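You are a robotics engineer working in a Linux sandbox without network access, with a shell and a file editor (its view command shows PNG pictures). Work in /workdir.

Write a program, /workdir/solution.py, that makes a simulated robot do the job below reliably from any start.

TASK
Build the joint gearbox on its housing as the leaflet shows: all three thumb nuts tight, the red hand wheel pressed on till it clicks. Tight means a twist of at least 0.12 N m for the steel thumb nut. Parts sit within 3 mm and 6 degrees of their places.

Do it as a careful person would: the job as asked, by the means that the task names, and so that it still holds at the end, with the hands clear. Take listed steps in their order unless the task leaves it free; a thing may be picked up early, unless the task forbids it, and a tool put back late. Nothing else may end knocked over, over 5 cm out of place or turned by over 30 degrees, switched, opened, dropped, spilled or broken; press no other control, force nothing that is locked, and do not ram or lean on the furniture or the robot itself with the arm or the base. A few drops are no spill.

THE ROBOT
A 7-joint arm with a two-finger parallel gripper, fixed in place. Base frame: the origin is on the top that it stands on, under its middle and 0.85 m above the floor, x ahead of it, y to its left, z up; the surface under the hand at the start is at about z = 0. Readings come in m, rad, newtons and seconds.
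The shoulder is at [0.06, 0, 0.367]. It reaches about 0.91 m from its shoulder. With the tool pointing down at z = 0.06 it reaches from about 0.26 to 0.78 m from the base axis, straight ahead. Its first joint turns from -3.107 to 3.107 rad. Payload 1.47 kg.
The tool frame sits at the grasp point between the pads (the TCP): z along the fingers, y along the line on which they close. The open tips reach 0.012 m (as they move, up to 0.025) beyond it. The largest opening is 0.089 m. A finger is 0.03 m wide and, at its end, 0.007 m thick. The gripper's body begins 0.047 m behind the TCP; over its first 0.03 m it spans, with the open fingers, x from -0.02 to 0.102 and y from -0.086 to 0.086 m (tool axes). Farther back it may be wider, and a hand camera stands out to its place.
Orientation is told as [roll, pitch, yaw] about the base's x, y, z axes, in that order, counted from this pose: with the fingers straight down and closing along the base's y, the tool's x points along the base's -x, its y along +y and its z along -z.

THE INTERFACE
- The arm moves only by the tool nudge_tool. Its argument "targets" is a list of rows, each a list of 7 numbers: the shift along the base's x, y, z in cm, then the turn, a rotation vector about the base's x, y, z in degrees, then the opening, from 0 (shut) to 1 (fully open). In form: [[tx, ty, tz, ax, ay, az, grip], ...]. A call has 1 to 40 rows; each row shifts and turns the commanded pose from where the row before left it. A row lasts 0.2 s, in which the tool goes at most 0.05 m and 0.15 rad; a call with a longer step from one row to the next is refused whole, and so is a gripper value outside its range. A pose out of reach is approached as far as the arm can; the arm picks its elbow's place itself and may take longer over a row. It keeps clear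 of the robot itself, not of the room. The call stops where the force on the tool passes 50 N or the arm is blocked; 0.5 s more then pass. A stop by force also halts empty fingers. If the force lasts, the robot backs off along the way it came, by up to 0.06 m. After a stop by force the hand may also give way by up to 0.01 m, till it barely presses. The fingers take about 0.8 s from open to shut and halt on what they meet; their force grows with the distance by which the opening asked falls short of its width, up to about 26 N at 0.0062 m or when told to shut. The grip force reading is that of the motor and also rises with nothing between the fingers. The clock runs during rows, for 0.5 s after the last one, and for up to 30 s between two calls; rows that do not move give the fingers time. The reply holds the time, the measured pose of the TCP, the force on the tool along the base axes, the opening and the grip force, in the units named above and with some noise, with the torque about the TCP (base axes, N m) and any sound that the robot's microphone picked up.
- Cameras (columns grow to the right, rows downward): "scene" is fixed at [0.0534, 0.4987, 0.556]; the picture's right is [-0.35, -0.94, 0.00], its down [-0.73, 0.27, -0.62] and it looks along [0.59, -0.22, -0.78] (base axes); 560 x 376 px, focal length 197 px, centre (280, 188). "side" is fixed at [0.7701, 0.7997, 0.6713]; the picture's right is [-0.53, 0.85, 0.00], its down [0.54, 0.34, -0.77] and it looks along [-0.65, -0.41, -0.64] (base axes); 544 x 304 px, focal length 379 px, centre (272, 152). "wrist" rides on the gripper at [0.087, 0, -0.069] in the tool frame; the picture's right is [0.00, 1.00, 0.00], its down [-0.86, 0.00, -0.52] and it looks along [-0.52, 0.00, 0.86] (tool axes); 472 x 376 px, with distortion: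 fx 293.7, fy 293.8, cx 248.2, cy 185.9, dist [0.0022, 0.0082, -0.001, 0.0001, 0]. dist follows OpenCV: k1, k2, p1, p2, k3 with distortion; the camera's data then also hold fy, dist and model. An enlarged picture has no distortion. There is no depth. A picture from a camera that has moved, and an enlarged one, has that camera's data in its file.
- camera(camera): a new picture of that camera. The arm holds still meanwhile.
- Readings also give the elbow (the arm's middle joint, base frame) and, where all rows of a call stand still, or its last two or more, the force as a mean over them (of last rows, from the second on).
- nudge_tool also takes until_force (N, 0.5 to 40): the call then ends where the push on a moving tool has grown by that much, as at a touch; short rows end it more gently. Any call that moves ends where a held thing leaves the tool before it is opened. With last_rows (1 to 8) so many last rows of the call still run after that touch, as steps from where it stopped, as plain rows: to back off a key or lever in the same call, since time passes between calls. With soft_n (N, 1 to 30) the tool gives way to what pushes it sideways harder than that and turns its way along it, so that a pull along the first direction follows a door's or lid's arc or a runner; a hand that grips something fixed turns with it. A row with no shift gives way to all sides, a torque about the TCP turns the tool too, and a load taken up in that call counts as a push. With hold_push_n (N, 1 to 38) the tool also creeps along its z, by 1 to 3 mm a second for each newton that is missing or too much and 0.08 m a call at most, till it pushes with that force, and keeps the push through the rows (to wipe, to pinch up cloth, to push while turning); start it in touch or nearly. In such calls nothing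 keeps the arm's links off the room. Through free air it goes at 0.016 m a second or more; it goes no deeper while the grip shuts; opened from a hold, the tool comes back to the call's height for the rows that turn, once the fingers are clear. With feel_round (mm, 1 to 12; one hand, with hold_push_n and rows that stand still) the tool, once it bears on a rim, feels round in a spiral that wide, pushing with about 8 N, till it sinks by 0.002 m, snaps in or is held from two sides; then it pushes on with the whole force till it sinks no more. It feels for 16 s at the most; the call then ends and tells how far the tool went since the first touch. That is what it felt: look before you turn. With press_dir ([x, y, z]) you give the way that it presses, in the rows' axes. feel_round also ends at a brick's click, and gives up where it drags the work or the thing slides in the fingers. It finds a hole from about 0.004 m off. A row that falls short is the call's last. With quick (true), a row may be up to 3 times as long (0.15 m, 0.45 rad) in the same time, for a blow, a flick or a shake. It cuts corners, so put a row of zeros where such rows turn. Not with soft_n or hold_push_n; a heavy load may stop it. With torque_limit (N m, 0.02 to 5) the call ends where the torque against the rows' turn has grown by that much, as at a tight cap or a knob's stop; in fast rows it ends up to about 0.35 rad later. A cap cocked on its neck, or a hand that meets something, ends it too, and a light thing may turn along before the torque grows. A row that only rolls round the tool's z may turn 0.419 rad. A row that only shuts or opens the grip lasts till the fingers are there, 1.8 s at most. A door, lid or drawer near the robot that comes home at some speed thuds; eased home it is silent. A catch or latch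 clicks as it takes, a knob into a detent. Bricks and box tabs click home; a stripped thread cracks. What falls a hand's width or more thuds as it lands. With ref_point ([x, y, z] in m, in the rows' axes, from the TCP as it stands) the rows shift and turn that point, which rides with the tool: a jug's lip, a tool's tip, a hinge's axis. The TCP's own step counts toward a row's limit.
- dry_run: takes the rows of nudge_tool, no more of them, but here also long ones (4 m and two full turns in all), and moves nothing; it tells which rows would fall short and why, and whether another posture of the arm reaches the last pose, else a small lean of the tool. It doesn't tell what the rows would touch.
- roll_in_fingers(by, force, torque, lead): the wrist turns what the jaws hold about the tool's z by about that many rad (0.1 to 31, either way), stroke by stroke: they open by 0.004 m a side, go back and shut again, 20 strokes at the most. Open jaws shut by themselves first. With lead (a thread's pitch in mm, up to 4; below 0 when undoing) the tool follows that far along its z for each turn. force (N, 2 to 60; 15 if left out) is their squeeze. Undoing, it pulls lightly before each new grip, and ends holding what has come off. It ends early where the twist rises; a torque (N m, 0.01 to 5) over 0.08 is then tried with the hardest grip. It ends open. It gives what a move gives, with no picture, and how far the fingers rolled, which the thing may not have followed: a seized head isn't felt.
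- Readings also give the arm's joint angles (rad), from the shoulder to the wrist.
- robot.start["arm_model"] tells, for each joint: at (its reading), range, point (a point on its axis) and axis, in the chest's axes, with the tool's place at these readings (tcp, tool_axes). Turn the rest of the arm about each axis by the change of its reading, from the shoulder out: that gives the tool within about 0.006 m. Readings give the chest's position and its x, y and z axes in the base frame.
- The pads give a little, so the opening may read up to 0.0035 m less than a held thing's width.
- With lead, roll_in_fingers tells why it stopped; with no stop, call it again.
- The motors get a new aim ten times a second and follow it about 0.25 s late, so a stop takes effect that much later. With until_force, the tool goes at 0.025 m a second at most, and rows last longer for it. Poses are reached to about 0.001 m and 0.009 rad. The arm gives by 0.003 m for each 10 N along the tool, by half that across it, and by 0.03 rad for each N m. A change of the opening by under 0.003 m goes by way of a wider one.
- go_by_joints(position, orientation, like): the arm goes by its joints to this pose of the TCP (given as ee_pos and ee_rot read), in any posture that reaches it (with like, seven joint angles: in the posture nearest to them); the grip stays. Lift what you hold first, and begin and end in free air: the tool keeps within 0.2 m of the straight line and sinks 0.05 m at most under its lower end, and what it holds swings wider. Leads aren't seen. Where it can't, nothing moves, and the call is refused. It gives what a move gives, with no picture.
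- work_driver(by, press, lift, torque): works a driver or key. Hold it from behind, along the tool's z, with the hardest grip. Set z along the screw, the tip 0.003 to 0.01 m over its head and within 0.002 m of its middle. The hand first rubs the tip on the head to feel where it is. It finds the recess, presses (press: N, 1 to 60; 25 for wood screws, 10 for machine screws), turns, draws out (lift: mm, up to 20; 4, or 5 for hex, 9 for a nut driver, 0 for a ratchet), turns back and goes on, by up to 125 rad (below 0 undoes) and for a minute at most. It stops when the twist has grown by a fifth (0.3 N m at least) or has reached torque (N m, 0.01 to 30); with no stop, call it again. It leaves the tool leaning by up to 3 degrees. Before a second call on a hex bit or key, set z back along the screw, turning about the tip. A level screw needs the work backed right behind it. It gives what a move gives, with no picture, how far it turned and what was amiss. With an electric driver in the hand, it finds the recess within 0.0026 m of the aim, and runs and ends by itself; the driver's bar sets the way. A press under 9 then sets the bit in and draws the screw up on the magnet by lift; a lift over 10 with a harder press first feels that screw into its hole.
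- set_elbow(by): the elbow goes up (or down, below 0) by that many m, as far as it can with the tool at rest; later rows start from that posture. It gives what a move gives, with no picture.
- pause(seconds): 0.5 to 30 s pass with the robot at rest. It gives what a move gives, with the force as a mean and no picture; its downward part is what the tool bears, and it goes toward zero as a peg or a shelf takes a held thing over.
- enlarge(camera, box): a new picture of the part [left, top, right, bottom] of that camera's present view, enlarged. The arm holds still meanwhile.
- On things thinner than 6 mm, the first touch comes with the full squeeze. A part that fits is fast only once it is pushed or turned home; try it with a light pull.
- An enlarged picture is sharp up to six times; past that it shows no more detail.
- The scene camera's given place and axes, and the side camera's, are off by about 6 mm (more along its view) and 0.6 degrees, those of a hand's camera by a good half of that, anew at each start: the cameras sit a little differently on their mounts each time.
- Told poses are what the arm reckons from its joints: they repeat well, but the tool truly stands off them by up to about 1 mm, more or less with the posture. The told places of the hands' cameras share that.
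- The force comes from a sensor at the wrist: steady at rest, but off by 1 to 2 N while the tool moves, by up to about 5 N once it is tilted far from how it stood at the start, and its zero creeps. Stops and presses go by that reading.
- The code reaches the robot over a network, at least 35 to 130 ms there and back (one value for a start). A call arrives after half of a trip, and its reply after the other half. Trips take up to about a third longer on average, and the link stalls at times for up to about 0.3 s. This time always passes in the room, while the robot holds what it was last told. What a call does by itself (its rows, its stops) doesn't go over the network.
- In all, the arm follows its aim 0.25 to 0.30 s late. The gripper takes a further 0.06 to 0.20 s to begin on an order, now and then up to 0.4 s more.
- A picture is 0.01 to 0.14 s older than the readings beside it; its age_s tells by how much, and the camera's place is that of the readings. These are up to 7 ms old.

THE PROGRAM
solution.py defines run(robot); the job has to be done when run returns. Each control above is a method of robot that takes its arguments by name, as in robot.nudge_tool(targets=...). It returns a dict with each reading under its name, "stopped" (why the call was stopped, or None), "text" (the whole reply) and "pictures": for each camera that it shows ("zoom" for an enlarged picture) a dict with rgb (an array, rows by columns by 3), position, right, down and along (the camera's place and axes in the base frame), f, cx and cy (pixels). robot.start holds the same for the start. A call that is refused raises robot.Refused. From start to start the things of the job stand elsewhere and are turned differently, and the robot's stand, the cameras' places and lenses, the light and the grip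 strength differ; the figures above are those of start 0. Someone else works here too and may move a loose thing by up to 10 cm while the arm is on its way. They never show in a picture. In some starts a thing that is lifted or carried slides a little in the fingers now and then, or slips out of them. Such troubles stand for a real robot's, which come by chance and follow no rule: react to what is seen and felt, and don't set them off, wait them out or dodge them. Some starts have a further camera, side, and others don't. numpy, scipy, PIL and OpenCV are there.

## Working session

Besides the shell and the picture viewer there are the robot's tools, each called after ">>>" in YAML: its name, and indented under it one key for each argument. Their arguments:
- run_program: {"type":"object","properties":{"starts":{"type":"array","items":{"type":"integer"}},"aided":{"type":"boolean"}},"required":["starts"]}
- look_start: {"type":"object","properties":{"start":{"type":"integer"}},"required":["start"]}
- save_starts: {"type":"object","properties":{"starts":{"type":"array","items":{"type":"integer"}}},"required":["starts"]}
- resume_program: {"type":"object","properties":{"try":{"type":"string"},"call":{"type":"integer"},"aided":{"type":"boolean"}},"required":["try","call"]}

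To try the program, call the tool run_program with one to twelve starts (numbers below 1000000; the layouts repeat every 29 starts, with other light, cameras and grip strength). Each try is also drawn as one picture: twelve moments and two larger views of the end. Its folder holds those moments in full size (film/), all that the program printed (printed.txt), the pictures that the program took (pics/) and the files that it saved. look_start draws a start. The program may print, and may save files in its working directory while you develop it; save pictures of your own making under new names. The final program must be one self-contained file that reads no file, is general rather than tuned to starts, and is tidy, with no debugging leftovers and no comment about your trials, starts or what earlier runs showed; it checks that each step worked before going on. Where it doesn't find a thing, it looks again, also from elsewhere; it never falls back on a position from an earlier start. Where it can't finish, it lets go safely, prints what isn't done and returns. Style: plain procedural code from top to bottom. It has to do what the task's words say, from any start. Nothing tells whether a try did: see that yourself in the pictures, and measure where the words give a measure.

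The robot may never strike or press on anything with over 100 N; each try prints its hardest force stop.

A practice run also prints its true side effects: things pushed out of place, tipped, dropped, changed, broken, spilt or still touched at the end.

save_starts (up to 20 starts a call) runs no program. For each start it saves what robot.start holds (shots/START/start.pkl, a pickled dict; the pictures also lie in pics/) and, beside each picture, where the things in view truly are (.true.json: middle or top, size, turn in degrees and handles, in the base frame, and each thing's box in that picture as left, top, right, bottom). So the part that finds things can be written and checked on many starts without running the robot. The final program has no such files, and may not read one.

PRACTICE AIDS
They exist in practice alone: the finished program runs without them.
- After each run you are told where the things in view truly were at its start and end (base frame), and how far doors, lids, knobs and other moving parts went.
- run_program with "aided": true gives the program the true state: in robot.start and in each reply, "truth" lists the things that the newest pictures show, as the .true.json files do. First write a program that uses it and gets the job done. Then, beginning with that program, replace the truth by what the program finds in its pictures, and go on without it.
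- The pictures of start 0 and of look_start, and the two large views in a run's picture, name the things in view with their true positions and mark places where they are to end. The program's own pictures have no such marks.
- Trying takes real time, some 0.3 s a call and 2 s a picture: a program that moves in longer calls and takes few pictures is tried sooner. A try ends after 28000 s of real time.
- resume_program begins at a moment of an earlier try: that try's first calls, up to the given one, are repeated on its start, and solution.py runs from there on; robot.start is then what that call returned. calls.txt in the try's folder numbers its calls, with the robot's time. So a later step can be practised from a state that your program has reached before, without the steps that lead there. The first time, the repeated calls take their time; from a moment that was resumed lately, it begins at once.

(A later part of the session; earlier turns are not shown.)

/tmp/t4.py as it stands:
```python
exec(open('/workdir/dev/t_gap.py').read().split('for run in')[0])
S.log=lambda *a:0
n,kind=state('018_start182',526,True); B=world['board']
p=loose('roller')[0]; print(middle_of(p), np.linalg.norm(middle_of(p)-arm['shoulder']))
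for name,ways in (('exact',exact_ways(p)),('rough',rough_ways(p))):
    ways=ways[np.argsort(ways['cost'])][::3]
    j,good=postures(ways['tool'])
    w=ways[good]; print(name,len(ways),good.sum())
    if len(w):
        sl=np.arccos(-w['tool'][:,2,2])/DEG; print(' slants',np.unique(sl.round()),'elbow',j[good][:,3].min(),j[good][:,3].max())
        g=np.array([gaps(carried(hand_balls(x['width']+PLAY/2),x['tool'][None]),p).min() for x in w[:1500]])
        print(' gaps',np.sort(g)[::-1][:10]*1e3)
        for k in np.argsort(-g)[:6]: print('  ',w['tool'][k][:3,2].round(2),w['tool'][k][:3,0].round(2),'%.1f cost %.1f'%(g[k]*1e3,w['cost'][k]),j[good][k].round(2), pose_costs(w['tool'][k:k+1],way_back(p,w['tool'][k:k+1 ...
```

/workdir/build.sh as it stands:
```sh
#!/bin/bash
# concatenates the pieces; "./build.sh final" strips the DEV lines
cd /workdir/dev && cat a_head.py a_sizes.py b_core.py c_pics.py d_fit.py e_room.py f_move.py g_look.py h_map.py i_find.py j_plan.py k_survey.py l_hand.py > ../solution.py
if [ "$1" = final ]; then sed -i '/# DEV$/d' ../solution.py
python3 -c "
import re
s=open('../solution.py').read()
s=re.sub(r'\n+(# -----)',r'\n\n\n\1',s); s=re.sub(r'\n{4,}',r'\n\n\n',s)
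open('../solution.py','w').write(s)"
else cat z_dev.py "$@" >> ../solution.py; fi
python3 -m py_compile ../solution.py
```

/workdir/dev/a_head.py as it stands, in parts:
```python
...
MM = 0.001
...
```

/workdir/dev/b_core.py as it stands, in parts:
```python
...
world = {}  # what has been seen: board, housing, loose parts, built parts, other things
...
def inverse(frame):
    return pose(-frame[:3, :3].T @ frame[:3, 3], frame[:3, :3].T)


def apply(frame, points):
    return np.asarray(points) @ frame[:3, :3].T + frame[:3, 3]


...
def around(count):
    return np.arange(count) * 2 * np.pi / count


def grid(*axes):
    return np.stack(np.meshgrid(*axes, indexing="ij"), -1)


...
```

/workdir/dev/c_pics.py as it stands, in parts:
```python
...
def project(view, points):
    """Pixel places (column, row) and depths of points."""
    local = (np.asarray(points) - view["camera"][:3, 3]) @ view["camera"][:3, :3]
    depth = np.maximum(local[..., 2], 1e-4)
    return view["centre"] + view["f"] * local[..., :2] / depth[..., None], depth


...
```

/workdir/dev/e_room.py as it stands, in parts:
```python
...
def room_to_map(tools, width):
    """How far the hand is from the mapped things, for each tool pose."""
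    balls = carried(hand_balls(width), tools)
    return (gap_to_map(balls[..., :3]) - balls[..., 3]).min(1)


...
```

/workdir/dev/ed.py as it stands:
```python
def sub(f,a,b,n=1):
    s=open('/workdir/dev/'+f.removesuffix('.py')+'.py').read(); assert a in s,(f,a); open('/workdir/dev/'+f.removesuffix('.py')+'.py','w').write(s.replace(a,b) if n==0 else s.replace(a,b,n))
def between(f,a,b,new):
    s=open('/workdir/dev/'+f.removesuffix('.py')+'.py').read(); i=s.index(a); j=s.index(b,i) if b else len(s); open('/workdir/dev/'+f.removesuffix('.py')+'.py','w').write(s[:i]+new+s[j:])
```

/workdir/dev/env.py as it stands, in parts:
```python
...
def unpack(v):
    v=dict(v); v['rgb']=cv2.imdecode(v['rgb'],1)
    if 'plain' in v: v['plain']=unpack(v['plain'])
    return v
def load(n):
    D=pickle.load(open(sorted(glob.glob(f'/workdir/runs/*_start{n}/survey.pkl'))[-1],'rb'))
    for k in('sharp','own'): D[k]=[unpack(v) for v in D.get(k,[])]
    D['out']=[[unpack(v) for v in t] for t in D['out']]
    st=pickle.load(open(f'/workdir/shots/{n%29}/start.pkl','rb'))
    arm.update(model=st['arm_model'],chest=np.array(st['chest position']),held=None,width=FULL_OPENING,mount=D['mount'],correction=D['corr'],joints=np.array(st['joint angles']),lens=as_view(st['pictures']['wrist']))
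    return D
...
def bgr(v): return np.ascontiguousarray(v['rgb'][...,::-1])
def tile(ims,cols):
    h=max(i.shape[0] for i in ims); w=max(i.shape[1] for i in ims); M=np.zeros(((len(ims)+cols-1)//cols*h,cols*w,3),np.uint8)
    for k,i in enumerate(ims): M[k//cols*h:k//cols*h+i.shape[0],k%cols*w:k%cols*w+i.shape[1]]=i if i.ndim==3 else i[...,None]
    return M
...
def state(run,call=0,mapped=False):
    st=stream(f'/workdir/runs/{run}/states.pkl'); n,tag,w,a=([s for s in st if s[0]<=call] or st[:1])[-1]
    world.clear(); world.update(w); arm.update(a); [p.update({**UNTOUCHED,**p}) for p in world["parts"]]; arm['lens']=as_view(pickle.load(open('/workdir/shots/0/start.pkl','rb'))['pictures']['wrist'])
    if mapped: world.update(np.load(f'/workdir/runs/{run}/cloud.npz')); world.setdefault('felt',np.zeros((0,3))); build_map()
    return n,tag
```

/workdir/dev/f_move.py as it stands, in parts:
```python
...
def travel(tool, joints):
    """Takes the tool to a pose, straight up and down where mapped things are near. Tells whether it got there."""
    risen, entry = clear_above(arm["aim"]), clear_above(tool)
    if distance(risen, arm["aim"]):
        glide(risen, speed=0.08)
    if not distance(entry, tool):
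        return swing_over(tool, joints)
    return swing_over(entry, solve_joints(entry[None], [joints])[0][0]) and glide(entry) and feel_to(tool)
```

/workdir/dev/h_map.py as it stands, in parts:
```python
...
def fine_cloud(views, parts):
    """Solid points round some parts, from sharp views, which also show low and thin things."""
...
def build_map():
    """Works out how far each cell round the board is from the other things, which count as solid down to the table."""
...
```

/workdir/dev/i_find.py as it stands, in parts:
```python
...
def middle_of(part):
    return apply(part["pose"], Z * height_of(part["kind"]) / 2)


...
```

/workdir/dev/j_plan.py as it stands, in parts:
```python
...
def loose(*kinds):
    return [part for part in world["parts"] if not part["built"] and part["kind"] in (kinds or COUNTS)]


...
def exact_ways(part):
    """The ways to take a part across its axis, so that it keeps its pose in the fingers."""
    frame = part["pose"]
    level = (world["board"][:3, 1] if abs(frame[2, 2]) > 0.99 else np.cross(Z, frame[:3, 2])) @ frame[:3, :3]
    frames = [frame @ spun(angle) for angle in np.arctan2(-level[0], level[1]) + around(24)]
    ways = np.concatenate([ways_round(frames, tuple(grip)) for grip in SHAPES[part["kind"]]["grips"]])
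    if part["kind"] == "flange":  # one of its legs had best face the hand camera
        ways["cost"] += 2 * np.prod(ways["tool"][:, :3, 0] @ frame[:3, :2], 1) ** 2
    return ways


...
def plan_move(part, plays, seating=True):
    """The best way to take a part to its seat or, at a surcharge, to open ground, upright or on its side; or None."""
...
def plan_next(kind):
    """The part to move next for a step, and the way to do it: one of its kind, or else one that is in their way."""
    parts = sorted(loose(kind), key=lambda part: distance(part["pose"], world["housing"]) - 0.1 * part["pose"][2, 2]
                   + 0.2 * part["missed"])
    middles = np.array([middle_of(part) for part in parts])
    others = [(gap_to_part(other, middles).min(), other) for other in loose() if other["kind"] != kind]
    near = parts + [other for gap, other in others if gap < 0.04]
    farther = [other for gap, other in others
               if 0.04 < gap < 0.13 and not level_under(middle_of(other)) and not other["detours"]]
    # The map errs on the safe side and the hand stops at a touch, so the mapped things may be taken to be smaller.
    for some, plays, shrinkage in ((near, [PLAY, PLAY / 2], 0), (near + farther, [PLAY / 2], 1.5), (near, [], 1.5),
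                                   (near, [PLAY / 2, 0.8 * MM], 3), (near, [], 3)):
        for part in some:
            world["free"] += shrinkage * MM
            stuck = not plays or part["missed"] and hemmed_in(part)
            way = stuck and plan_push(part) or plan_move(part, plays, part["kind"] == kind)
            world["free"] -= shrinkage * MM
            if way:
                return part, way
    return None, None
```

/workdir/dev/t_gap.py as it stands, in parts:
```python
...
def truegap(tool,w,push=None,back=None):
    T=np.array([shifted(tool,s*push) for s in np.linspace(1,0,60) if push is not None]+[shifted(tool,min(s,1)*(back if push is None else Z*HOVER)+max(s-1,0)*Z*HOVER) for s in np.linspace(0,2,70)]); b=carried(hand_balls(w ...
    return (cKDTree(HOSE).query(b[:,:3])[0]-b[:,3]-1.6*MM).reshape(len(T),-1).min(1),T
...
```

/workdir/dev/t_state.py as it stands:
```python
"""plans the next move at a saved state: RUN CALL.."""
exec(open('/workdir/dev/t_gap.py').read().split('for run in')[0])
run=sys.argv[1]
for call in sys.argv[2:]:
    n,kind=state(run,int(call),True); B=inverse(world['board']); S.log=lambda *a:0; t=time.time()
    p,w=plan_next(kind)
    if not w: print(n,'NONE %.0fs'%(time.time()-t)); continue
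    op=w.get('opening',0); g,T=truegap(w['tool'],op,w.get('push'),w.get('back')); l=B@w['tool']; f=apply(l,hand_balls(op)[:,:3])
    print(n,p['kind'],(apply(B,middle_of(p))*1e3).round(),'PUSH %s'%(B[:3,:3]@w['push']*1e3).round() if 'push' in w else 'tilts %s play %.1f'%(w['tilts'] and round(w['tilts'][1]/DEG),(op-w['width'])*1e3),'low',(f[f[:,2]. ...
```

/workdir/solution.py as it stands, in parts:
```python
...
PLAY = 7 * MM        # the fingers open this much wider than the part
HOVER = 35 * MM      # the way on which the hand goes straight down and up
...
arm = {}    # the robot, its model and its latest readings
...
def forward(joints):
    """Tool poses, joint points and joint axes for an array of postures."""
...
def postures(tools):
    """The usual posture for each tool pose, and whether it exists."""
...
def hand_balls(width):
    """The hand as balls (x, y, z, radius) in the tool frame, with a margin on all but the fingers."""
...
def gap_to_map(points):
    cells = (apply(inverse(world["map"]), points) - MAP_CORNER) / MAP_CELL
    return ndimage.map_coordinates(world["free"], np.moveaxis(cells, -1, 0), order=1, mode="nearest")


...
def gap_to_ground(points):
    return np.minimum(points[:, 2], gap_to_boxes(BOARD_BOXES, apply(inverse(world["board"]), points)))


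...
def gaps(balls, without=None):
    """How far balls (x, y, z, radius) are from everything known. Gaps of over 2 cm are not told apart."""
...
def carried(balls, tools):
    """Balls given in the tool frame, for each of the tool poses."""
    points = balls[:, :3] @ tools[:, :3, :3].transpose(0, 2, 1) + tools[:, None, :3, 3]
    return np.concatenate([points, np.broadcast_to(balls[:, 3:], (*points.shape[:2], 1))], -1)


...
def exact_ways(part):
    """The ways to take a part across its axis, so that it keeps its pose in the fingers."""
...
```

```bash
cd /workdir && sed -n '/^def hand_boxes/,/^def distance_outside/p;/^def gap_to_map/,/^def gap_to_stand/p;/^def gap_to_ground/,/^def room(/p' solution.py | grep -v "# DEV"; cat dev/t_gap.py | head -14; cat >> /tmp/t4.py <<'E'
for a in (0,.2,.3,.4,.5,.65,.8):
    P=forward([0,1.5,0,a,0,0,0])[1][0]; print(a,np.linalg.norm(P[5]-P[1]).round(4),end='; ')
print(arm['model']['range'])
ways=exact_ways(p); j,good=postures(ways['tool']); w=ways[good]
b=hand_balls(0.014+PLAY/2); C=carried(b,w['tool'])
gm=(gap_to_map(C[...,:3].reshape(-1,3)).reshape(C.shape[:2])-C[...,3]); gg=(gap_to_ground(C[...,:3].reshape(-1,3)).reshape(C.shape[:2])-C[...,3]); ga=gaps(C,p)
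for k in np.argsort(-np.minimum(gm.min(1),gg.min(1)))[:8]:
    print(w['tool'][k][:3,2].round(2),w['tool'][k][:3,0].round(2),'map %.1f'%(gm[k].min()*1e3),(b[gm[k].argmin()]*1e3).round(),'ground %.1f'%(gg[k].min()*1e3),(b[gg[k].argmin()]*1e3).round(),'all %.1f'%(ga[k].min()*1e3),'true %.1f'%(truegap(w['tool'][k],0.0175,None,-HOVER*w['tool'][k][:3,2])[0].min()*1e3))
E
python3 /tmp/t4.py | tail -9
```

```text
def hand_boxes(width):
    """Boxes round what the hand camera sees of the hand, in the tool frame."""
    tip, half = fingertip(width) / MM, width / 2 / MM
    boxes = [[(-17, half - 0.5, tip - 20), (17, half + 9, tip + 1)],
             [(-17, half - 0.5, -60), (17, half + 16, tip - 15)],
             [(-17, 0, -90), (17, half + 45, tip - 38)]]
    return np.sort(np.vstack([boxes, np.array(boxes) * [1, -1, 1]]), axis=1) * MM


def hand_balls(width):
    """The hand as balls (x, y, z, radius) in the tool frame, with a margin on all but the fingers."""
    tip, half = fingertip(width) / MM, width / 2 / MM
    side = [(x, half + out, tip, 0) for x in np.linspace(15, -15, 9) for out in (0, 3.5, 7)]
    side += [(x, half + share * (7 + 0.48 * up), tip - up, 0) for up in (3, 6, 9, 12, 15, 18, 22, 27, 33)
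             for x in range(-16, 17, 4 if up in (9, 22) else 8)
             for share in ((0, 0.35, 0.7, 1) if abs(x) == 16 else (0, 1))]
    side += [(x, half + out, tip - up, 10) for x in (-7, 7) for out, up in ((11, 35), (11, 48), (24, 48), (28, 62))]
    side += [(0, (half + 28) * (1 - share) + 38 * share, (tip - 62) * (1 - share) - 100 * share, 19)
             for share in (0.15, 0.5, 0.85)]
    side += [(0, y, z, 25) for y in (9, 28) for z in (-67, -85)]
    side += [(x, 20, z, 30) for x in (-14, 14) for z in (-100, -125, -150)]
    side += [(x, 5, z, 18) for x in (60, 80, 96) for z in (-73, -90)]
    middle = [(-38, 0, -96, 26), (60, 0, -115, 26)] + [(0, 0, z, 50) for z in (-185, -215, -245, -275)]
    return np.vstack([side, np.array(side) * [1, -1, 1, 1], middle]) * MM


def distance_outside(*excesses):
def gap_to_map(points):
    cells = (apply(inverse(world["map"]), points) - MAP_CORNER) / MAP_CELL
    return ndimage.map_coordinates(world["free"], np.moveaxis(cells, -1, 0), order=1, mode="nearest")


def gap_to_stand(points):
def gap_to_ground(points):
    return np.minimum(points[:, 2], gap_to_boxes(BOARD_BOXES, apply(inverse(world["board"]), points)))


@lru_cache(None)
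def rim_points(kind):
    return np.vstack([rim(x, y, radius, z, 16 if radius < 0.02 else 48)[:, :3]
                      for x, y, radius, *ends in SHAPES[kind]["rounds"] for z in ends])


def gaps(balls, without=None):
    """How far balls (x, y, z, radius) are from everything known. Gaps of over 2 cm are not told apart."""
    points, radii = balls.reshape(-1, 4)[:, :3], balls.reshape(-1, 4)[:, 3]
    result = gap_to_map(points)
    near = np.flatnonzero(np.abs(points[:, 1]) - radii < 0.25)
    result[near] = np.minimum(result[near], gap_to_stand(points[near]))
    result -= np.clip(0.7 * (result - radii), 0, 7 * MM)  # these two are known less well
    near = np.flatnonzero(points[:, 2] - radii < 0.05)
    result[near] = np.minimum(result[near], gap_to_ground(points[near]))
    low = np.flatnonzero(points[:, 2] - radii < 0.14)
    least, most = (np.ascontiguousarray(points[low].T) + sign * (radii[low] + 0.02) for sign in (-1, 1))
    all_least, all_most = least.min(1, initial=9), most.max(1, initial=-9)
    for thing in world["fixed"] + world["parts"]:
        rims = apply(thing["pose"], rim_points(thing["kind"]))
        first, last = rims.min(0), rims.max(0)
        if thing is not without and thing is not arm["held"] and (first < all_most).all() and (last > all_least).all():
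            near = low[((first[:, None] < most) & (last[:, None] > least)).all(0)]
            result[near] = np.minimum(result[near], gap_to_part(thing, points[near]))
    return np.minimum(result - radii, 0.02).reshape(balls.shape[:-1])


def carried(balls, tools):
    """Balls given in the tool frame, for each of the tool poses."""
    points = balls[:, :3] @ tools[:, :3, :3].transpose(0, 2, 1) + tools[:, None, :3, 3]
    return np.concatenate([points, np.broadcast_to(balls[:, 3:], (*points.shape[:2], 1))], -1)


def room_to_map(tools, width):
    """How far the hand is from the mapped things, for each tool pose."""
    balls = carried(hand_balls(width), tools)
    return (gap_to_map(balls[..., :3]) - balls[..., 3]).min(1)


def out_of_sight(part, tools):
    """Whether mapped things hide a part from the hand camera, for each tool pose."""
    eyes, middle = (tools @ arm["mount"])[:, :3, 3], middle_of(part)
    return (gap_to_map(middle + np.arange(12, 110, 5)[:, None, None] * MM * unit(eyes - middle)) < 2 * MM).any(0)


def forearm_room(joints):
    points = forward(joints)[1]
    places = np.linspace(points[:, 3], points[:, 5], 8, axis=1)[:, 2:]
    return gaps(np.concatenate([places, np.full((*places.shape[:2], 1), 0.075)], -1)).min(1)


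def room(joints):
"""plans for the parts in the far gap, with their clearance to a hand-made model of the wall and the hose"""
exec(open('/workdir/dev/env.py').read())
HOSE=np.vstack([np.linspace(a,b,40) for a,b in zip(*(lambda p:(p[:-1],p[1:]))(np.array([(10,352,58),(10,344,50),(10,340.5,42),(10.5,340,30),(12,342,21),(9,347,19),(20,348,21),(200,348,21)])))])*MM
def truegap(tool,w,push=None,back=None):
    T=np.array([shifted(tool,s*push) for s in np.linspace(1,0,60) if push is not None]+[shifted(tool,min(s,1)*(back if push is None else Z*HOVER)+max(s-1,0)*Z*HOVER) for s in np.linspace(0,2,70)]); b=carried(hand_balls(w),inverse(world['board'])@T).reshape(-1,4)
    return (cKDTree(HOSE).query(b[:,:3])[0]-b[:,3]-1.6*MM).reshape(len(T),-1).min(1),T
for run in sys.argv[1:]:
    t=time.time(); state(run,0,True); B=inverse(world['board']); print(run,'map %.1f'%(time.time()-t)); S.log=lambda *a:0
    arm['joints']=postures([pose([.27,.5,.2],TOOL_DOWN)])[0][0]
    for p in loose('roller')+loose('nut'):
        L=apply(B,middle_of(p))*1e3
        if L[1]>312 and L[0]>-45:
          allp=world['parts']; world['parts']=[q for q in allp if q is p or q['kind'] not in('roller','nut')]
          for k in range(7):
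0 0.636; 0.2 0.6456; 0.3 0.648; 0.4 0.6488; 0.5 0.648; 0.65 0.6438; 0.8 0.636; [[-3.05433, 3.05433], [-2.02458, 2.05949], [-3.05433, 3.05433], [-0.05236, 3.15905], [-3.05433, 3.05433], [-1.65806, 3.10669], [-3.05433, 3.05433]]
[ 0.18  0.68 -0.71] [0.18 0.68 0.71] map -2.3 [ 16. -29.  -2.   0.] ground -2.6 [-15. -16.  25.   0.] all -2.6 true 27.7
[ 0.22  0.84 -0.5 ] [0.13 0.48 0.87] map -2.9 [ 16. -26.   3.   0.] ground -1.7 [-38.   0. -96.  26.] all -2.9 true 28.6
[ 0.18  0.68 -0.71] [0.18 0.68 0.71] map -2.9 [ 16. -29.  -2.   0.] ground -1.5 [-15. -16.  25.   0.] all -2.9 true 27.4
[ 0.22  0.84 -0.5 ] [0.13 0.48 0.87] map -2.6 [ 16. -26.   3.   0.] ground -3.1 [-38.   0. -96.  26.] all -3.1 true 28.8
[ 0.22  0.84 -0.5 ] [0.13 0.48 0.87] map -3.2 [ 16. -29.  -2.   0.] ground -0.3 [-38.   0. -96.  26.] all -3.2 true 28.3
[ 0.22  0.84 -0.5 ] [0.13 0.48 0.87] map -3.3 [ 16. -29.  -2.   0.] ground -2.3 [-38.   0. -96.  26.] all -3.3 true 28.4
[ 0.18  0.68 -0.71] [0.18 0.68 0.71] map -3.4 [ 16. -29.  -2.   0.] ground -2.3 [-15. -16.  25.   0.] all -3.4 true 27.3
[ 0.18  0.68 -0.71] [0.18 0.68 0.71] map -2.8 [ 16. -29.  -2.   0.] ground -3.5 [-15. -16.  25.   0.] all -3.5 true 27.5
```

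```bash
cd /workdir && cat > /tmp/t5.py <<'E'
exec(open('/workdir/dev/t_gap.py').read().split('for run in')[0])
import inspect as I
S.log=lambda *a:0
src={f:I.getsource(getattr(S,f)) for f in ('exact_ways','solve_joints')}
n,kind=state('018_start182',526,True); B=world['board']
p=loose('roller')[0]
for az,el in ((24,0.5),(48,0.65),(48,0.5),(72,.65)):
    exec(src['exact_ways'].replace('around(24)','around(%d)'%az),S.__dict__); exec(src['solve_joints'].replace('0.65',str(el)),S.__dict__)
    for plays,sh in (([PLAY,PLAY/2],0),([PLAY/2],1.5),([PLAY/2,.8*MM],3)):
        world['free']+=sh*MM; t=time.time(); w=plan_move(p,plays); world['free']-=sh*MM
        print(az,el,sh,w and (w['tool'][:3,2].round(2),round(w['cost'],1),w['tilts'],postures([w['tool']])[0][0,3].round(2)),'%.0fs'%(time.time()-t),flush=True)
        if w: break
E
python3 /tmp/t5.py; ls runs/018_start182 | grep look | head
```

```text
24 0.5 0 None 7s
24 0.5 1.5 None 4s
24 0.5 3 (array([ 0.22,  0.84, -0.5 ]), np.float64(11.1), None, np.float64(0.7)) 8s
48 0.65 0 None 13s
48 0.65 1.5 None 7s
48 0.65 3 (array([ 0.22,  0.84, -0.5 ]), np.float64(11.1), None, np.float64(0.7)) 14s
48 0.5 0 None 12s
48 0.5 1.5 None 6s
48 0.5 3 (array([ 0.22,  0.84, -0.5 ]), np.float64(11.1), None, np.float64(0.7)) 14s
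72 0.65 0 None 17s
72 0.65 1.5 None 9s
72 0.65 3 (array([ 0.22,  0.84, -0.5 ]), np.float64(11.1), None, np.float64(0.7)) 19s
look0216.pkl
look0442.pkl
look0509.pkl
look0546.pkl
look0566.pkl
look0586.pkl
look0606.pkl
look0626.pkl
look0654.pkl
look0686.pkl
```

```bash
cd /workdir; ls runs | grep -v "^0[0-9][0-9]_start[0-9]*$" | head; grep -n "cloud.npz" dev/*.py | cut -c1-220; sed -n '/^def build_map/,/^# ---/p' solution.py | grep -v "# DEV"; sed -n '/^def rating/,/^def is_gone/p;/^def note_touch/,/^def clear_above/p' solution.py | grep -v "# DEV"
```

```text
dev/env.py:54:    if mapped: world.update(np.load(f'/workdir/runs/{run}/cloud.npz')); world.setdefault('felt',np.zeros((0,3))); build_map()
dev/k_survey.py:78:    np.savez("cloud.npz", rough=world["rough"], fine=world["fine"])  # DEV
dev/t_look.py:5:    f=f'/workdir/runs/{run}/cloud.npz'
def build_map():
    """Works out how far each cell round the board is from the other things, which count as solid down to the table."""
    world["rough"] = other_things(world["rough"], 18 * MM, 8 * MM)
    world["fine"] = crowded(other_things(world["fine"], 7 * MM, 4 * MM), 4 * MM, 5)
    points = crowded(world["rough"], 0.02, 20)
    for _ in range(2):
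        points = np.array([points[group].mean(0) for group in cKDTree(points).query_ball_point(points, 8 * MM)])
        points = points.reshape(-1, 3)
    points = np.vstack([points, world["fine"], world["felt"]])
    cells = (apply(inverse(world["board"]), points) - MAP_CORNER) / MAP_CELL
    cells = cells[np.unique(cells.round(), axis=0, return_index=True)[1]]
    ends = cells[cKDTree(cells).query_pairs(0.05 / MAP_CELL, output_type="ndarray")[::3]]
    halves = np.round(np.vstack([cells, *np.linspace(ends[:, 0], ends[:, 1], 6)[1:-1]]) * [2, 2, 1]).astype(int)
    tops = np.full(2 * np.array(MAP_CELLS[:2]), -1)
    halves = halves[((halves[:, :2] >= 0) & (halves[:, :2] < tops.shape)).all(1)]
    np.maximum.at(tops, tuple(halves[:, :2].T), halves[:, 2])
    for contour in cv2.findContours((tops >= 0).astype(np.uint8), cv2.RETR_EXTERNAL, cv2.CHAIN_APPROX_NONE)[0]:
        centre, radius = cv2.minEnclosingCircle(contour)  # of a tall, slim thing only a piece of the outline may show
        covered = np.linalg.norm(grid(*map(np.arange, tops.shape)) - centre[::-1], axis=-1) < radius + 4
        if radius * MAP_CELL / 2 < 0.06 < tops[tuple(contour[:, 0].T[::-1])].max() * MAP_CELL:
            tops[covered] = tops[covered].max()
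    outside, inside = (np.stack([cv2.distanceTransform(((tops < level) == side).astype(np.uint8), cv2.DIST_L2, 5)
                                 for level in range(MAP_CELLS[2])])[:, ::2, ::2].clip(0, 200) / 2 for side in (1, 0))
    free = outside - (inside - 0.5).clip(0)
    for up in range(1, 28):
        free[up:] = np.minimum(free[up:], np.sqrt(outside[:-up] ** 2 + up ** 2))
    world["map"], world["free"] = world["board"], np.moveaxis(free, 0, 2) * MAP_CELL - MM


# ---------------------------------------------------------------- finding the parts
def note_touch():
    """Enters into the map where the fingers have met a thing that was thought to be a little farther off."""
    balls = hand_balls(arm["width"])
    points = apply(arm["tool"], balls[balls[:, 3] == 0, :3])
    known = min(gap_to_ground(points).min(), *(gap_to_part(part, points).min() for part in world["parts"]))
    mapped = gap_to_map(points)
    if known > 2 * MM and mapped.min() < 10 * MM:
        world["felt"] = np.vstack([world["felt"], points[mapped < mapped.min() + MM]])
        build_map()


def feel_to(tool, speed=0.02):
    """Moves the tool gently along a straight line, till it touches something. Tells whether it got to the pose."""
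    if not glide(tool, speed, until_force=8):
        note_touch()
    return is_at(tool, 3 * MM)


def clear_above(tool):
def rating(kind, frame, views, score):
    """How well a part fits some cut-outs, by the score of its edges and by its colour."""
    if kind == "ring":
        return score
    return (score + (seal_shows(frame, views) if kind == "bearing" else colour_overlap(kind, frame, views))) / 2


def is_gone(part, views):
```

```bash
cd /workdir && cat > /tmp/t6.py <<'E'
exec(open('/workdir/dev/env.py').read())
D=pickle.load(open('runs/018_start182/look0509.pkl','rb'))
vs=[unpack(v) for v in (D if isinstance(D,list) else D[0] if isinstance(D,tuple) else D['views'])]
ims=[]
for v in vs:
    c=project(v,np.array([[.207,.829,.01]]))[0].astype(int); im=cv2.copyMakeBorder(bgr(v),300,300,300,300,0)
    ims.append(im[c[1]+100:c[1]+500,c[0]+130:c[0]+470])
cv2.imwrite('/tmp/m.png',tile(ims,4))
E
python3 /tmp/t6.py
```

```text
Traceback (most recent call last):
  File "/tmp/t6.py", line 3, in <module>
    vs=[unpack(v) for v in (D if isinstance(D,list) else D[0] if isinstance(D,tuple) else D['views'])]
        ~~~~~~^^^
  File "<string>", line 7, in unpack
ValueError: dictionary update sequence element #0 has length 1; 2 is required
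```

View /tmp/m.png

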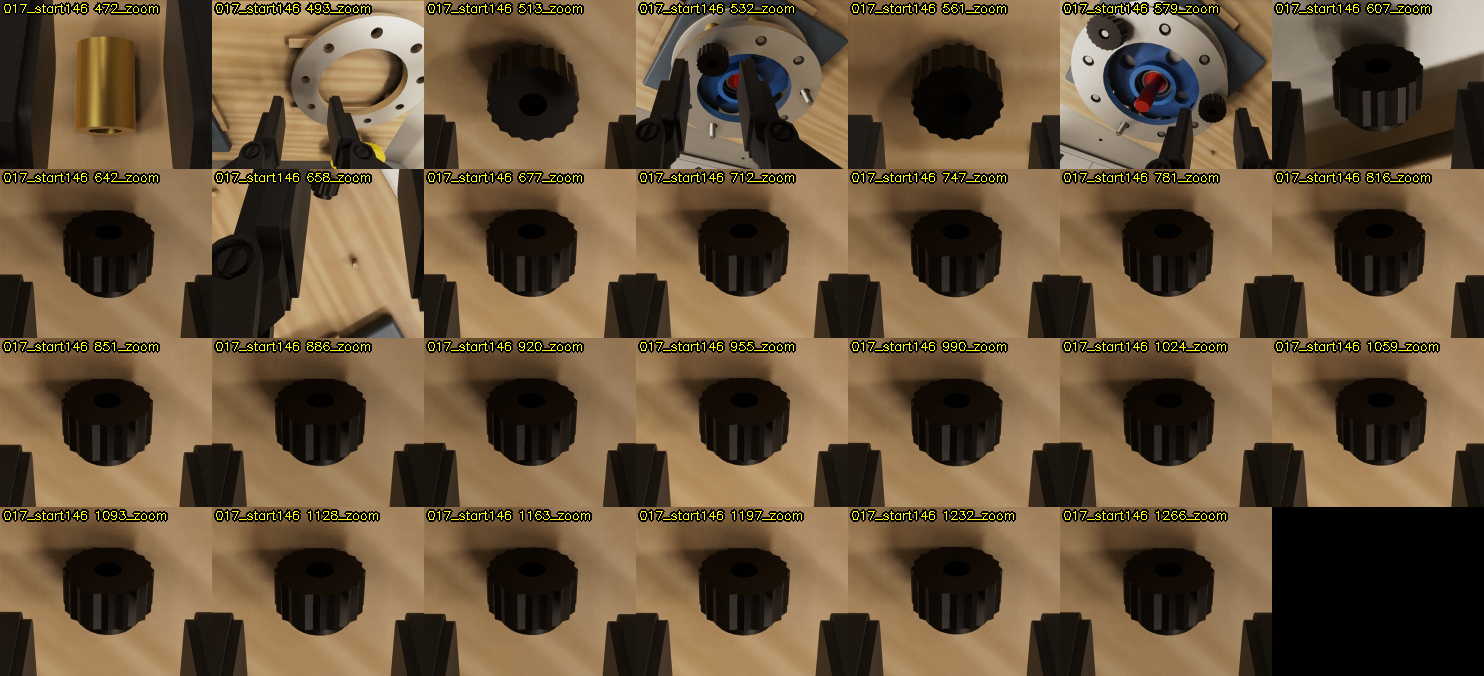

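```bash
cd /workdir && grep -n 'look%04d' dev/k_survey.py | cut -c1-250; sed -i 's/^vs=.*/vs=[unpack(v) for v in next(x for x in D if isinstance(x,list) and x and isinstance(x[0],dict) and "rgb" in x[0])]/' /tmp/t6.py && python3 /tmp/t6.py
```

```text
113:    pickle.dump((kind, place, radius, [pack(v) for v in views]), open("look%04d.pkl" % arm["robot"].n, "wb"))  # DEVTraceback (most recent call last):
  File "/tmp/t6.py", line 7, in <module>
    ims.append(im[c[1]+100:c[1]+500,c[0]+130:c[0]+470])
                  ~^^^
IndexError: index 1 is out of bounds for axis 0 with size 1
```

View /tmp/m.png

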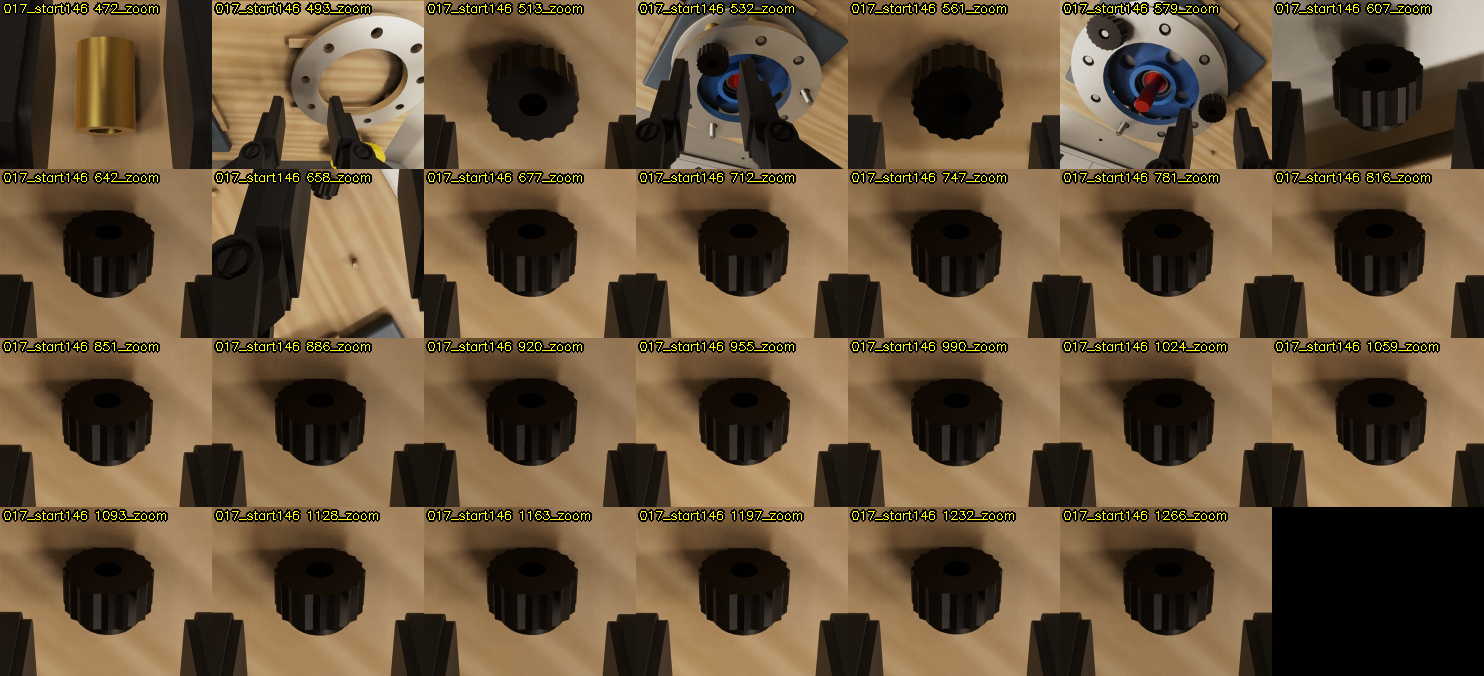

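```bash
cd /workdir && sed -i 's/\[0\]\.astype(int)/[0][0].astype(int)/; s#/tmp/m.png#/tmp/m2.png#' /tmp/t6.py && python3 /tmp/t6.py && ls -la /tmp/m2.png
```

```text
-rw-r--r-- 1 agent agent 691187 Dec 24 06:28 /tmp/m2.png
```

View /tmp/m2.png

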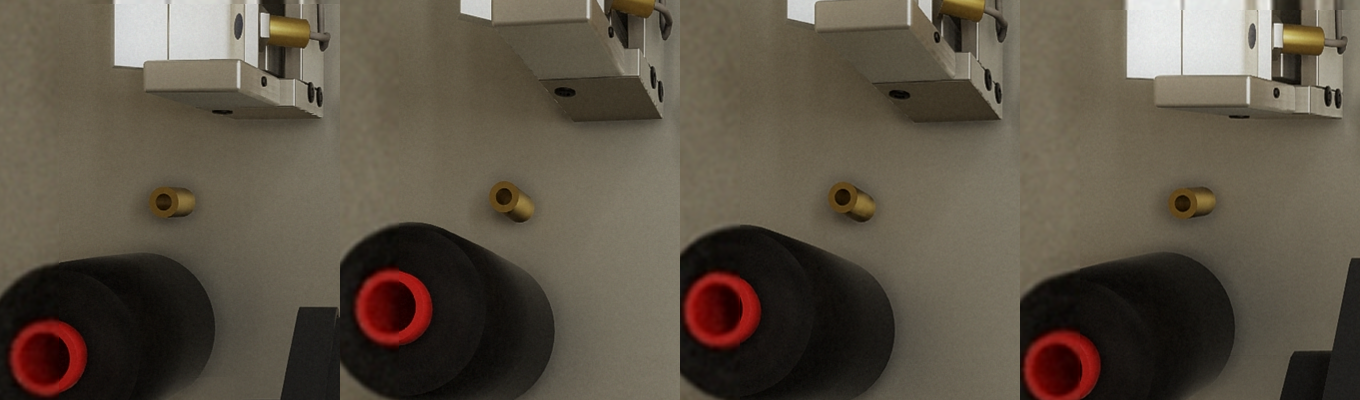

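```bash
cd /workdir && cat > /tmp/e.py <<'E'
exec(open('/workdir/dev/ed.py').read())
sub('j_plan.py','(near, [PLAY / 2, 0.8 * MM], 3), (near, [], 3)):','(near, [PLAY / 2, 0.8 * MM], 3), (near, [], 3), (parts, [PLAY / 2], 6)):')
E
python3 /tmp/e.py && ./build.sh && python3 dev/t_state.py 018_start182 526 1147 1329 1349 1369; cat > /tmp/t7.py <<'E'
exec(open('/workdir/dev/env.py').read())
S.log=lambda *a:0
n,kind=state('018_start182',526,True)
for k in (216,442,509):
    D=pickle.load(open('runs/018_start182/look%04d.pkl'%k,'rb')); vs=[unpack(v) for v in D[3]]
    if k==509: world['fine']=np.vstack([world['fine'],fine_cloud(vs,loose('roller'))]); build_map()
p=loose('roller')[0]
for sh in (3,4.5,6):
    world['free']+=sh*MM; w=plan_move(p,[PLAY/2]); world['free']-=sh*MM
    print(sh,w and (w['tool'][:3,2].round(2),w['tool'][:3,3],round(w['cost'],1),w['tilts'],room_to_map(w['tool'][None],w['opening'])*1e3))
E
python3 /tmp/t7.py; python3 dev/t_odd.py $(ls -d runs/018_* | grep -v 182 | sed 's#runs/##') 2>&1 | cut -c1-130 | head -90
```

```text
526 roller [-59. 419.  10.] tilts None play 3.0 low [-75. 419.   5.] z [ 0.22  0.84 -0.5 ] x [0.1 0.5 0.9] cost 11.1 true 28.3  20s
3 None
4.5 None
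6 None
== 018_start146 712|2707 20 moves
  390 ROLLER(-135,204,6) t90 STAGE 90 l90 s0 c5.6 close.94 g14.0 LOOKED for roller [0.17 0.44 0 ] 0.07 4 ['r' 0.84 [165 441 25] 89
  463 NUT(21,133,25) t0 l0 s0 c0.2 close.87 g21.6 h.85 o6.1 seat.89:6.3 s6:-7,1,4,9,11,12,16 s7:-8,7,5,6,12,15,14 seat.84:0.2
  519 NUT(93,151,25) t0 l0 s0 c0.1 close.86 g21.2 h.92 o6.2 seat.87:6.3 s6:-12,2,6,10,13,17 seat.89:-0.1
  565 NUT(-81,329,10) t88 STAGE 90 l98 s9 c5.7 close.88 g22.0 LOOKED for nut [0.35 0.5 0 ] 0.07 4 ['n' 0.85 [345 501 29] 89]
== 018_start174 803|2868 24 moves
  191 BEARING(18,-115,24) t0 l0 s0 c0.6 close.90 g32.1 h.93 o11.6 h.97 o0.1 seat.94:-0.0
  216 DISC(-67,-144,28) t0 l0 s0 c0.9 close.95 g40.7 h.85 o9.8 h.86 o0.2 tu0.60 tu0.94 tu0.95 tu1.25 tu0.43 seat.89:-0.3 m0.5
  269 ROLLER(-27,133,28) t0 l0 s0 c0.7 close.06 LOOKED for roller [0.24 0.54 0 ] 0.13 4 ['r' 0.87 [235 598 28] 0]
  376 ROLLER(-177,142,10) t0 l0 s0 c0.7 close.95 g13.6 h.98 o19.4 seat.87:10.2
  592 NUT(52,327,10) t86 STAGE 90 l105 s19 c9.5 close.90 <out of reach, approached as far as the arm can: row 8 (row 8: the> g28.4
  630 PUSH(52,328,11) nut -130,0 c8.5 LOOKED for nut [0.19 0.74 0 ] 0.13 4 ['n' 0.79 [248 750 11] 89]
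  665 NUT(-17,340,10) t90 STAGE 90 l105 s15 c12.0 close.82 g22.0 LOOKED for nut [0.17 0.54 0 ] 0.07 4 ['n' 0.82 [165 540 29] 89]
== 018_start175 670|2523 19 moves
  157 SHAFT(-174,275,25) t0 l0 s0 c0.6  refused it found no way there; nothing moved [-0.06 -0.54 -0.01 2.19 -0.01 1.64 -1.59] [ 1
  205 DISC(-187,4,10) t0 l0 s0 c0.9 close.94 g40.8 h.90 o11.9 h.94 o11.7 FELT-0.4 tu2.69 tu1.47 tu1.47 tu1.28 tu1.47 tu1.49 tu1.38
  325 ROLLER(47,169,28) t0 l0 s0 c0.7 close.99 g14.0 h.97(-0,0,-10|-0,1,0) o19.4 seat.97:-0.3
  526 NUT(-80,328,10) t90 STAGE 90 l98 s8 c5.8 close.91 g22.0 LOOKED for nut [0.34 0.5 0 ] 0.07 4 ['n' 0.85 [345 500 29] 89]
  641 WHEEL(-181,139,9) t0 l0 s0 c0.4 close.84 g34.0 h.88(0,0,2|-0,0,-0) o0.4 seat.88:1.3 snap seat.87:-0.4
== 018_start176 732|2563 21 moves
  304 ROLLER(-136,187,10) t0 l0 s0 c1.6 close.95 g13.9 <oints allow a turn about the tool's z of: [5.411, -2.094] / stopp>  SLIPPE
  344 ROLLER(-107,148,28) t0 l0 s0 c0.7 close.97 g13.3 <oints allow a turn about the tool's z of: [5.411, -2.094] / stopp>  SLIPPE
  403 ROLLER(-187,150,10) t0 l0 s0 c0.7 close.95 g13.3 h.98(-0,-0,-8|1,-1,-0) o18.3 seat.95:0.6
  458 ROLLER(63,321,10) t0 l30 s30 c4.6 close.91 g13.9 h.85(2,-0,0|0,-16,0) o25.0 h.91(-0,-0,0|-0,-4,-0) o24.0 FELT18.1 seat.99:-0
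  614 NUT(98,321,7) t0 l30 s30 c6.5 close.70 g21.5 h.91(2,-0,0|0,-25,0)
== 018_start181 778|2811 22 moves
  159 SHAFT(-158,91,8) t96 l30 s66 c3.0 close.94 g11.9  tight way -2.2 1 h.98 o0.2 seat.84:-0.2 cam0.7
  187 BEARING(33,-343,10) t55 l38 s17 c3.0 close.32 LOOKED for bearing [0.3 0.02 0 ] 0.13 4 ['b' 0.94 [299 19 6] 0] cam0.7
  227 BEARING(33,-341,6) t0 l15 s15 c1.7  tight way -2.6 1 close.91 g31.6  tight way -1.8 0 h.98 o11.0 h.94(-0,-0,0|1,8,-1) o-0.1 
  278 ROLLER(112,29,28) t0 l0 s0 c0.7 close.06 LOOKED for roller [0.38 0.39 0 ] 0.13 4 ['r' 0.81 [364 299 28] 0]
  582 NUT(30,320,10) t59 STAGE 90 l79 s23 c11.7 close.88  TOUCHED known -0.6 mapped 0.4 [ 15.42 342.56 18.72] g23.2(-0,-1,2) <oint
  617 NUT(79,191,28) t90 STAGE 22 l82 s7 c8.9 close.91 g22.0 <oints allow a turn about the tool's z of: [2.094, -4.538] / stopp> L
  658 NUT(64,163,28) t90 l68 s23 c3.2 close.87 g22.0 h.73(0,0,3|-0,-1,-0) o8.3 h.76 o8.5 <out of reach, approached as far as the a
  731 FLANGE(-156,-4,19) t0 l0 s0 c0.5 close.84 legs1.9:0.0 g28.1 h.87 legs1.6:-5.0 o-0.0 seat.90:0.6
  751 WHEEL(-185,275,9) t0 l0 s0 c0.4 close.87 g33.9 h.87 o1.2 seat.87:1.5 snap seat.86:0.2
== 018_start184 727|2506 22 moves
  245 ROLLER(24,-99,28) t0 l0 s0 c1.3 close.93 g13.9 h.95(0,-0,2|0,-0,0) o19.1 seat.95:0.7
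  373 ROLLER(-86,341,10) t0 l0 s0 c1.4 close.00 LOOKED for roller [0.18 0.65 0 ] 0.13 4 ['r' 0.8 [212 702 10] 0]
  491 NUT(146,-16,10) t89 STAGE 90 l90 s1 c4.9 close.82 g21.9 LOOKED for nut [0.16 0.44 0 ] 0.07 4 ['n' 0.84 [165 442 29] 89]
  630 FLANGE(-142,25,27) t26 l0 s26 c1.1 close.81 legs1.6:-3.0 g27.5 h.92 legs2.4:0.5 o-0.4 seat.83:0.7
  649 WHEEL(48,330,17) t42 l15 s57 c3.6 close.85 g33.7 h.48(1,-0,-4|-0,-16,-0)
  668 WHEEL(79,190,27) t0 l0 s0 c0.3 close.16 LOOKED for wheel [0.34 0.5 0 ] 0.13 4 ['w' 0.9 [334 513 27] 0]
  700 WHEEL(68,201,27) t0 l0 s0 c0.2 close.86 g34.0 h.88 o1.3 seat.88:1.7 snap seat.86:0.4
== 018_start190 704|2802 19 moves
  159 SHAFT(-106,-5,43) t0 l8 s7 c0.4  refused it found no way there; nothing moved [-0.93 -0.52 -0.04 2.17 -0.05 1.6 -1.71] [ 0.4
  380 ROLLER(-139,176,8) t82 l30 s52 c2.5 close.87 g14.0 h.91(0,-0,-0|-0,6,0) o27.4 h.85(-0,-0,1|0,-6,0) o27.6 FELT0.7 seat.97:-0.
  444 NUT(72,190,25) t0 l0 s0 c0.4 close.87 g21.8 h.91 o6.4 seat.89:6.2 s6:-7,11,6,2,3,9,11 s7:-1,6,1,7,12,12,18 seat.84:0.2
  544 NUT(-55,379,7) t0 l52 s52 c4.2 close.81 g20.7 h.88(-2,-0,-1|0,11,-0) o12.7 h.89 o12.7 FELT4.9 seat.87:1.3 seat.85:1.3  tight
  648 WHEEL(149,50,16) t90 STAGE 90 l90 s0 c6.8 close.87 g33.9 LOOKED for wheel [0.6 0.11 0 ] 0.07 4 ['w' 0.87 [600 114 35] 86]
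== 018_start192 771|2716 22 moves
  356 ROLLER(-148,234,10) t0 l0 s0 c0.7 close.97 g14.0 <oints allow a turn about the tool's z of: [5.411, -2.094] / stopp>  SLIPPE
  433 ROLLER(-41,324,7) t89 STAGE 90 l89 s0 c8.5 close.91 g14.0 LOOKED for roller [0.35 0.5 0 ] 0.07 4 ['r' 0.91 [347 500 25] 89]
  549 NUT(37,284,25) t0 l0 s0 c0.4 close.04 LOOKED for nut [0.3 0.59 0 ] 0.13 4 ['n' 0.81 [306 506 25] 0]
  625 NUT(135,264,10) t53 STAGE 90 l78 s30 c10.0 close.89 g23.6 LOOKED for nut [0.34 0.57 0 ] 0.07 4 ['n' 0.87 [336 573 29] 89]
== 018_start196 707|2720 21 moves
  398 PUSH(98,331,6) roller -160,0 c12.5  TOUCHED known 1.6 mapped 3.1 [ 6.98 338.36 27.6 ] LOOKED for roller [0.23 0.69 0 ] 0.13 
  437 ROLLER(-21,339,7) t88 STAGE 90 l95 s8 c14.2 close.87 g13.9 LOOKED for roller [0.16 0.49 0 ] 0.07 4 ['r' 0.84 [163 491 25] 89
== 018_start197 778|2887 22 moves
  187 BEARING(119,-53,24) t0 l0 s0 c0.5 close.92 g31.4 h.95 o11.3 h.98(-0,0,-0|0,3,-0) o-0.2 seat.96:0.2
  212 DISC(-68,-144,28) t0 l22 s23 c1.7 close.92 g40.3 h.90 o-0.3 tu2.05 tu0.85 tu1.08 tu0.91 tu0.95 tu0.87 tu1.35 tu0.89 tu0.80 t
  360 ROLLER(146,125,10) t0 l0 s0 c1.1 close.05 LOOKED for roller [0.41 0.44 0 ] 0.13 4 ['r' 0.78 [428 492 10] 0]
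  431 ROLLER(-118,276,28) t0 l0 s0 c0.8 close.97 g13.2 h.98 o18.0 seat.92:9.4
  636 NUT(141,277,10) t90 STAGE 90 l90 s0 c6.6 close.89 g23.1 LOOKED for nut [0.17 0.44 0 ] 0.07 4 ['n' 0.86 [166 439 29] 90]
== 018_start201 699|2574 20 moves
  183 BEARING(103,-107,24) t0 l0 s0 c0.5 close.90 g31.2 h.93 o11.3 h.95 o11.5 FELT-0.4 seat.95:0.2
  210 DISC(-159,-77,20) t13 l0 s13 c1.3 close.91 g40.8 h.92 o11.8 h.91 o11.3 FELT-1.7 tu1.80 tu2.35 tu2.07 tu1.76 tu0.57 tu0.37 se
  372 ROLLER(92,232,28) t0 l0 s0 c0.7 close.02 LOOKED for roller [0.36 0.59 0 ] 0.13 4 ['r' 0.86 [298 559 28] 0]Traceback (most recent call last):
  File "/workdir/dev/t_state.py", line 6, in <module>
    p,w=plan_next(kind)
        ~~~~~~~~~^^^^^^
  File "/workdir/solution.py", line 1566, in plan_next
    others = [(gap_to_part(other, middles).min(), other) for other in loose() if other["kind"] != kind]
               ~~~~~~~~~~~^^^^^^^^^^^^^^^^
  File "/workdir/solution.py", line 506, in gap_to_part
    return gap_to_rounds(solid_of(part["kind"]), apply(inverse(part["pose"]), points))
                                                 ~~~~~^^^^^^^^^^^^^^^^^^^^^^^^^^^^^^^
  File "/workdir/solution.py", line 140, in apply
    return np.asarray(points) @ frame[:3, :3].T + frame[:3, 3]
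           ~~~~~~~~~~~~~~~~~~~^~~~~~~~~~~~~~~~~
ValueError: matmul: Input operand 1 has a mismatch in its core dimension 0, with gufunc signature (n?,k),(k,m?)->(n?,m?) (size 3 is different from 0)
```

```bash
cd /workdir && cat > /tmp/t8.py <<'E'
exec(open('/workdir/dev/env.py').read())
S.log=lambda *a:0
n,kind=state('018_start182',526,True); B=world['board']; p=loose('roller')[0]
def plot():
    xs,ys=np.arange(-220,60)*MM,np.arange(280,520)*MM
    G=grid(xs,ys,[0.02])[:,:,0]; g=gap_to_map(apply(B,G.reshape(-1,3))).reshape(G.shape[:2])
    im=np.full((*g.shape,3),255,np.uint8); im[g<0]=(200,200,200); im[g<-6*MM]=(160,160,160)
    im=cv2.resize(im,None,fx=2,fy=2,interpolation=0)
    for k,col in (('rough',(255,0,0)),('fine',(0,0,255))):
        for q in apply(inverse(B),world[k])*1e3: cv2.circle(im,(int((q[1]-280)*2),int((q[0]+220)*2)),1,col,-1)
    q=apply(inverse(B),middle_of(p))*1e3; cv2.circle(im,(int((q[1]-280)*2),int((q[0]+220)*2)),14,(0,150,0),2)
    return im
a=plot()
D=pickle.load(open('runs/018_start182/look0509.pkl','rb')); vs=[unpack(v) for v in D[3]]
world['fine']=np.vstack([world['fine'],fine_cloud(vs,loose('roller'))]); build_map()
b=plot()
# true-scale table picture
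xs,ys=np.arange(-220,60,.5)*MM,np.arange(280,520,.5)*MM
G=grid(xs,ys,[0.0])[:,:,0]; px=project(vs[0],apply(B,G.reshape(-1,3)))[0].reshape(*G.shape[:2],2).astype(np.float32)
c=cv2.remap(bgr(vs[0]),px[...,0],px[...,1],1)
cv2.imwrite('/tmp/m3.png',np.hstack([a,b,cv2.addWeighted(c,1.0,b,.35,0)]))
E
python3 /tmp/t8.py && echo ok
```

```text
ok
```

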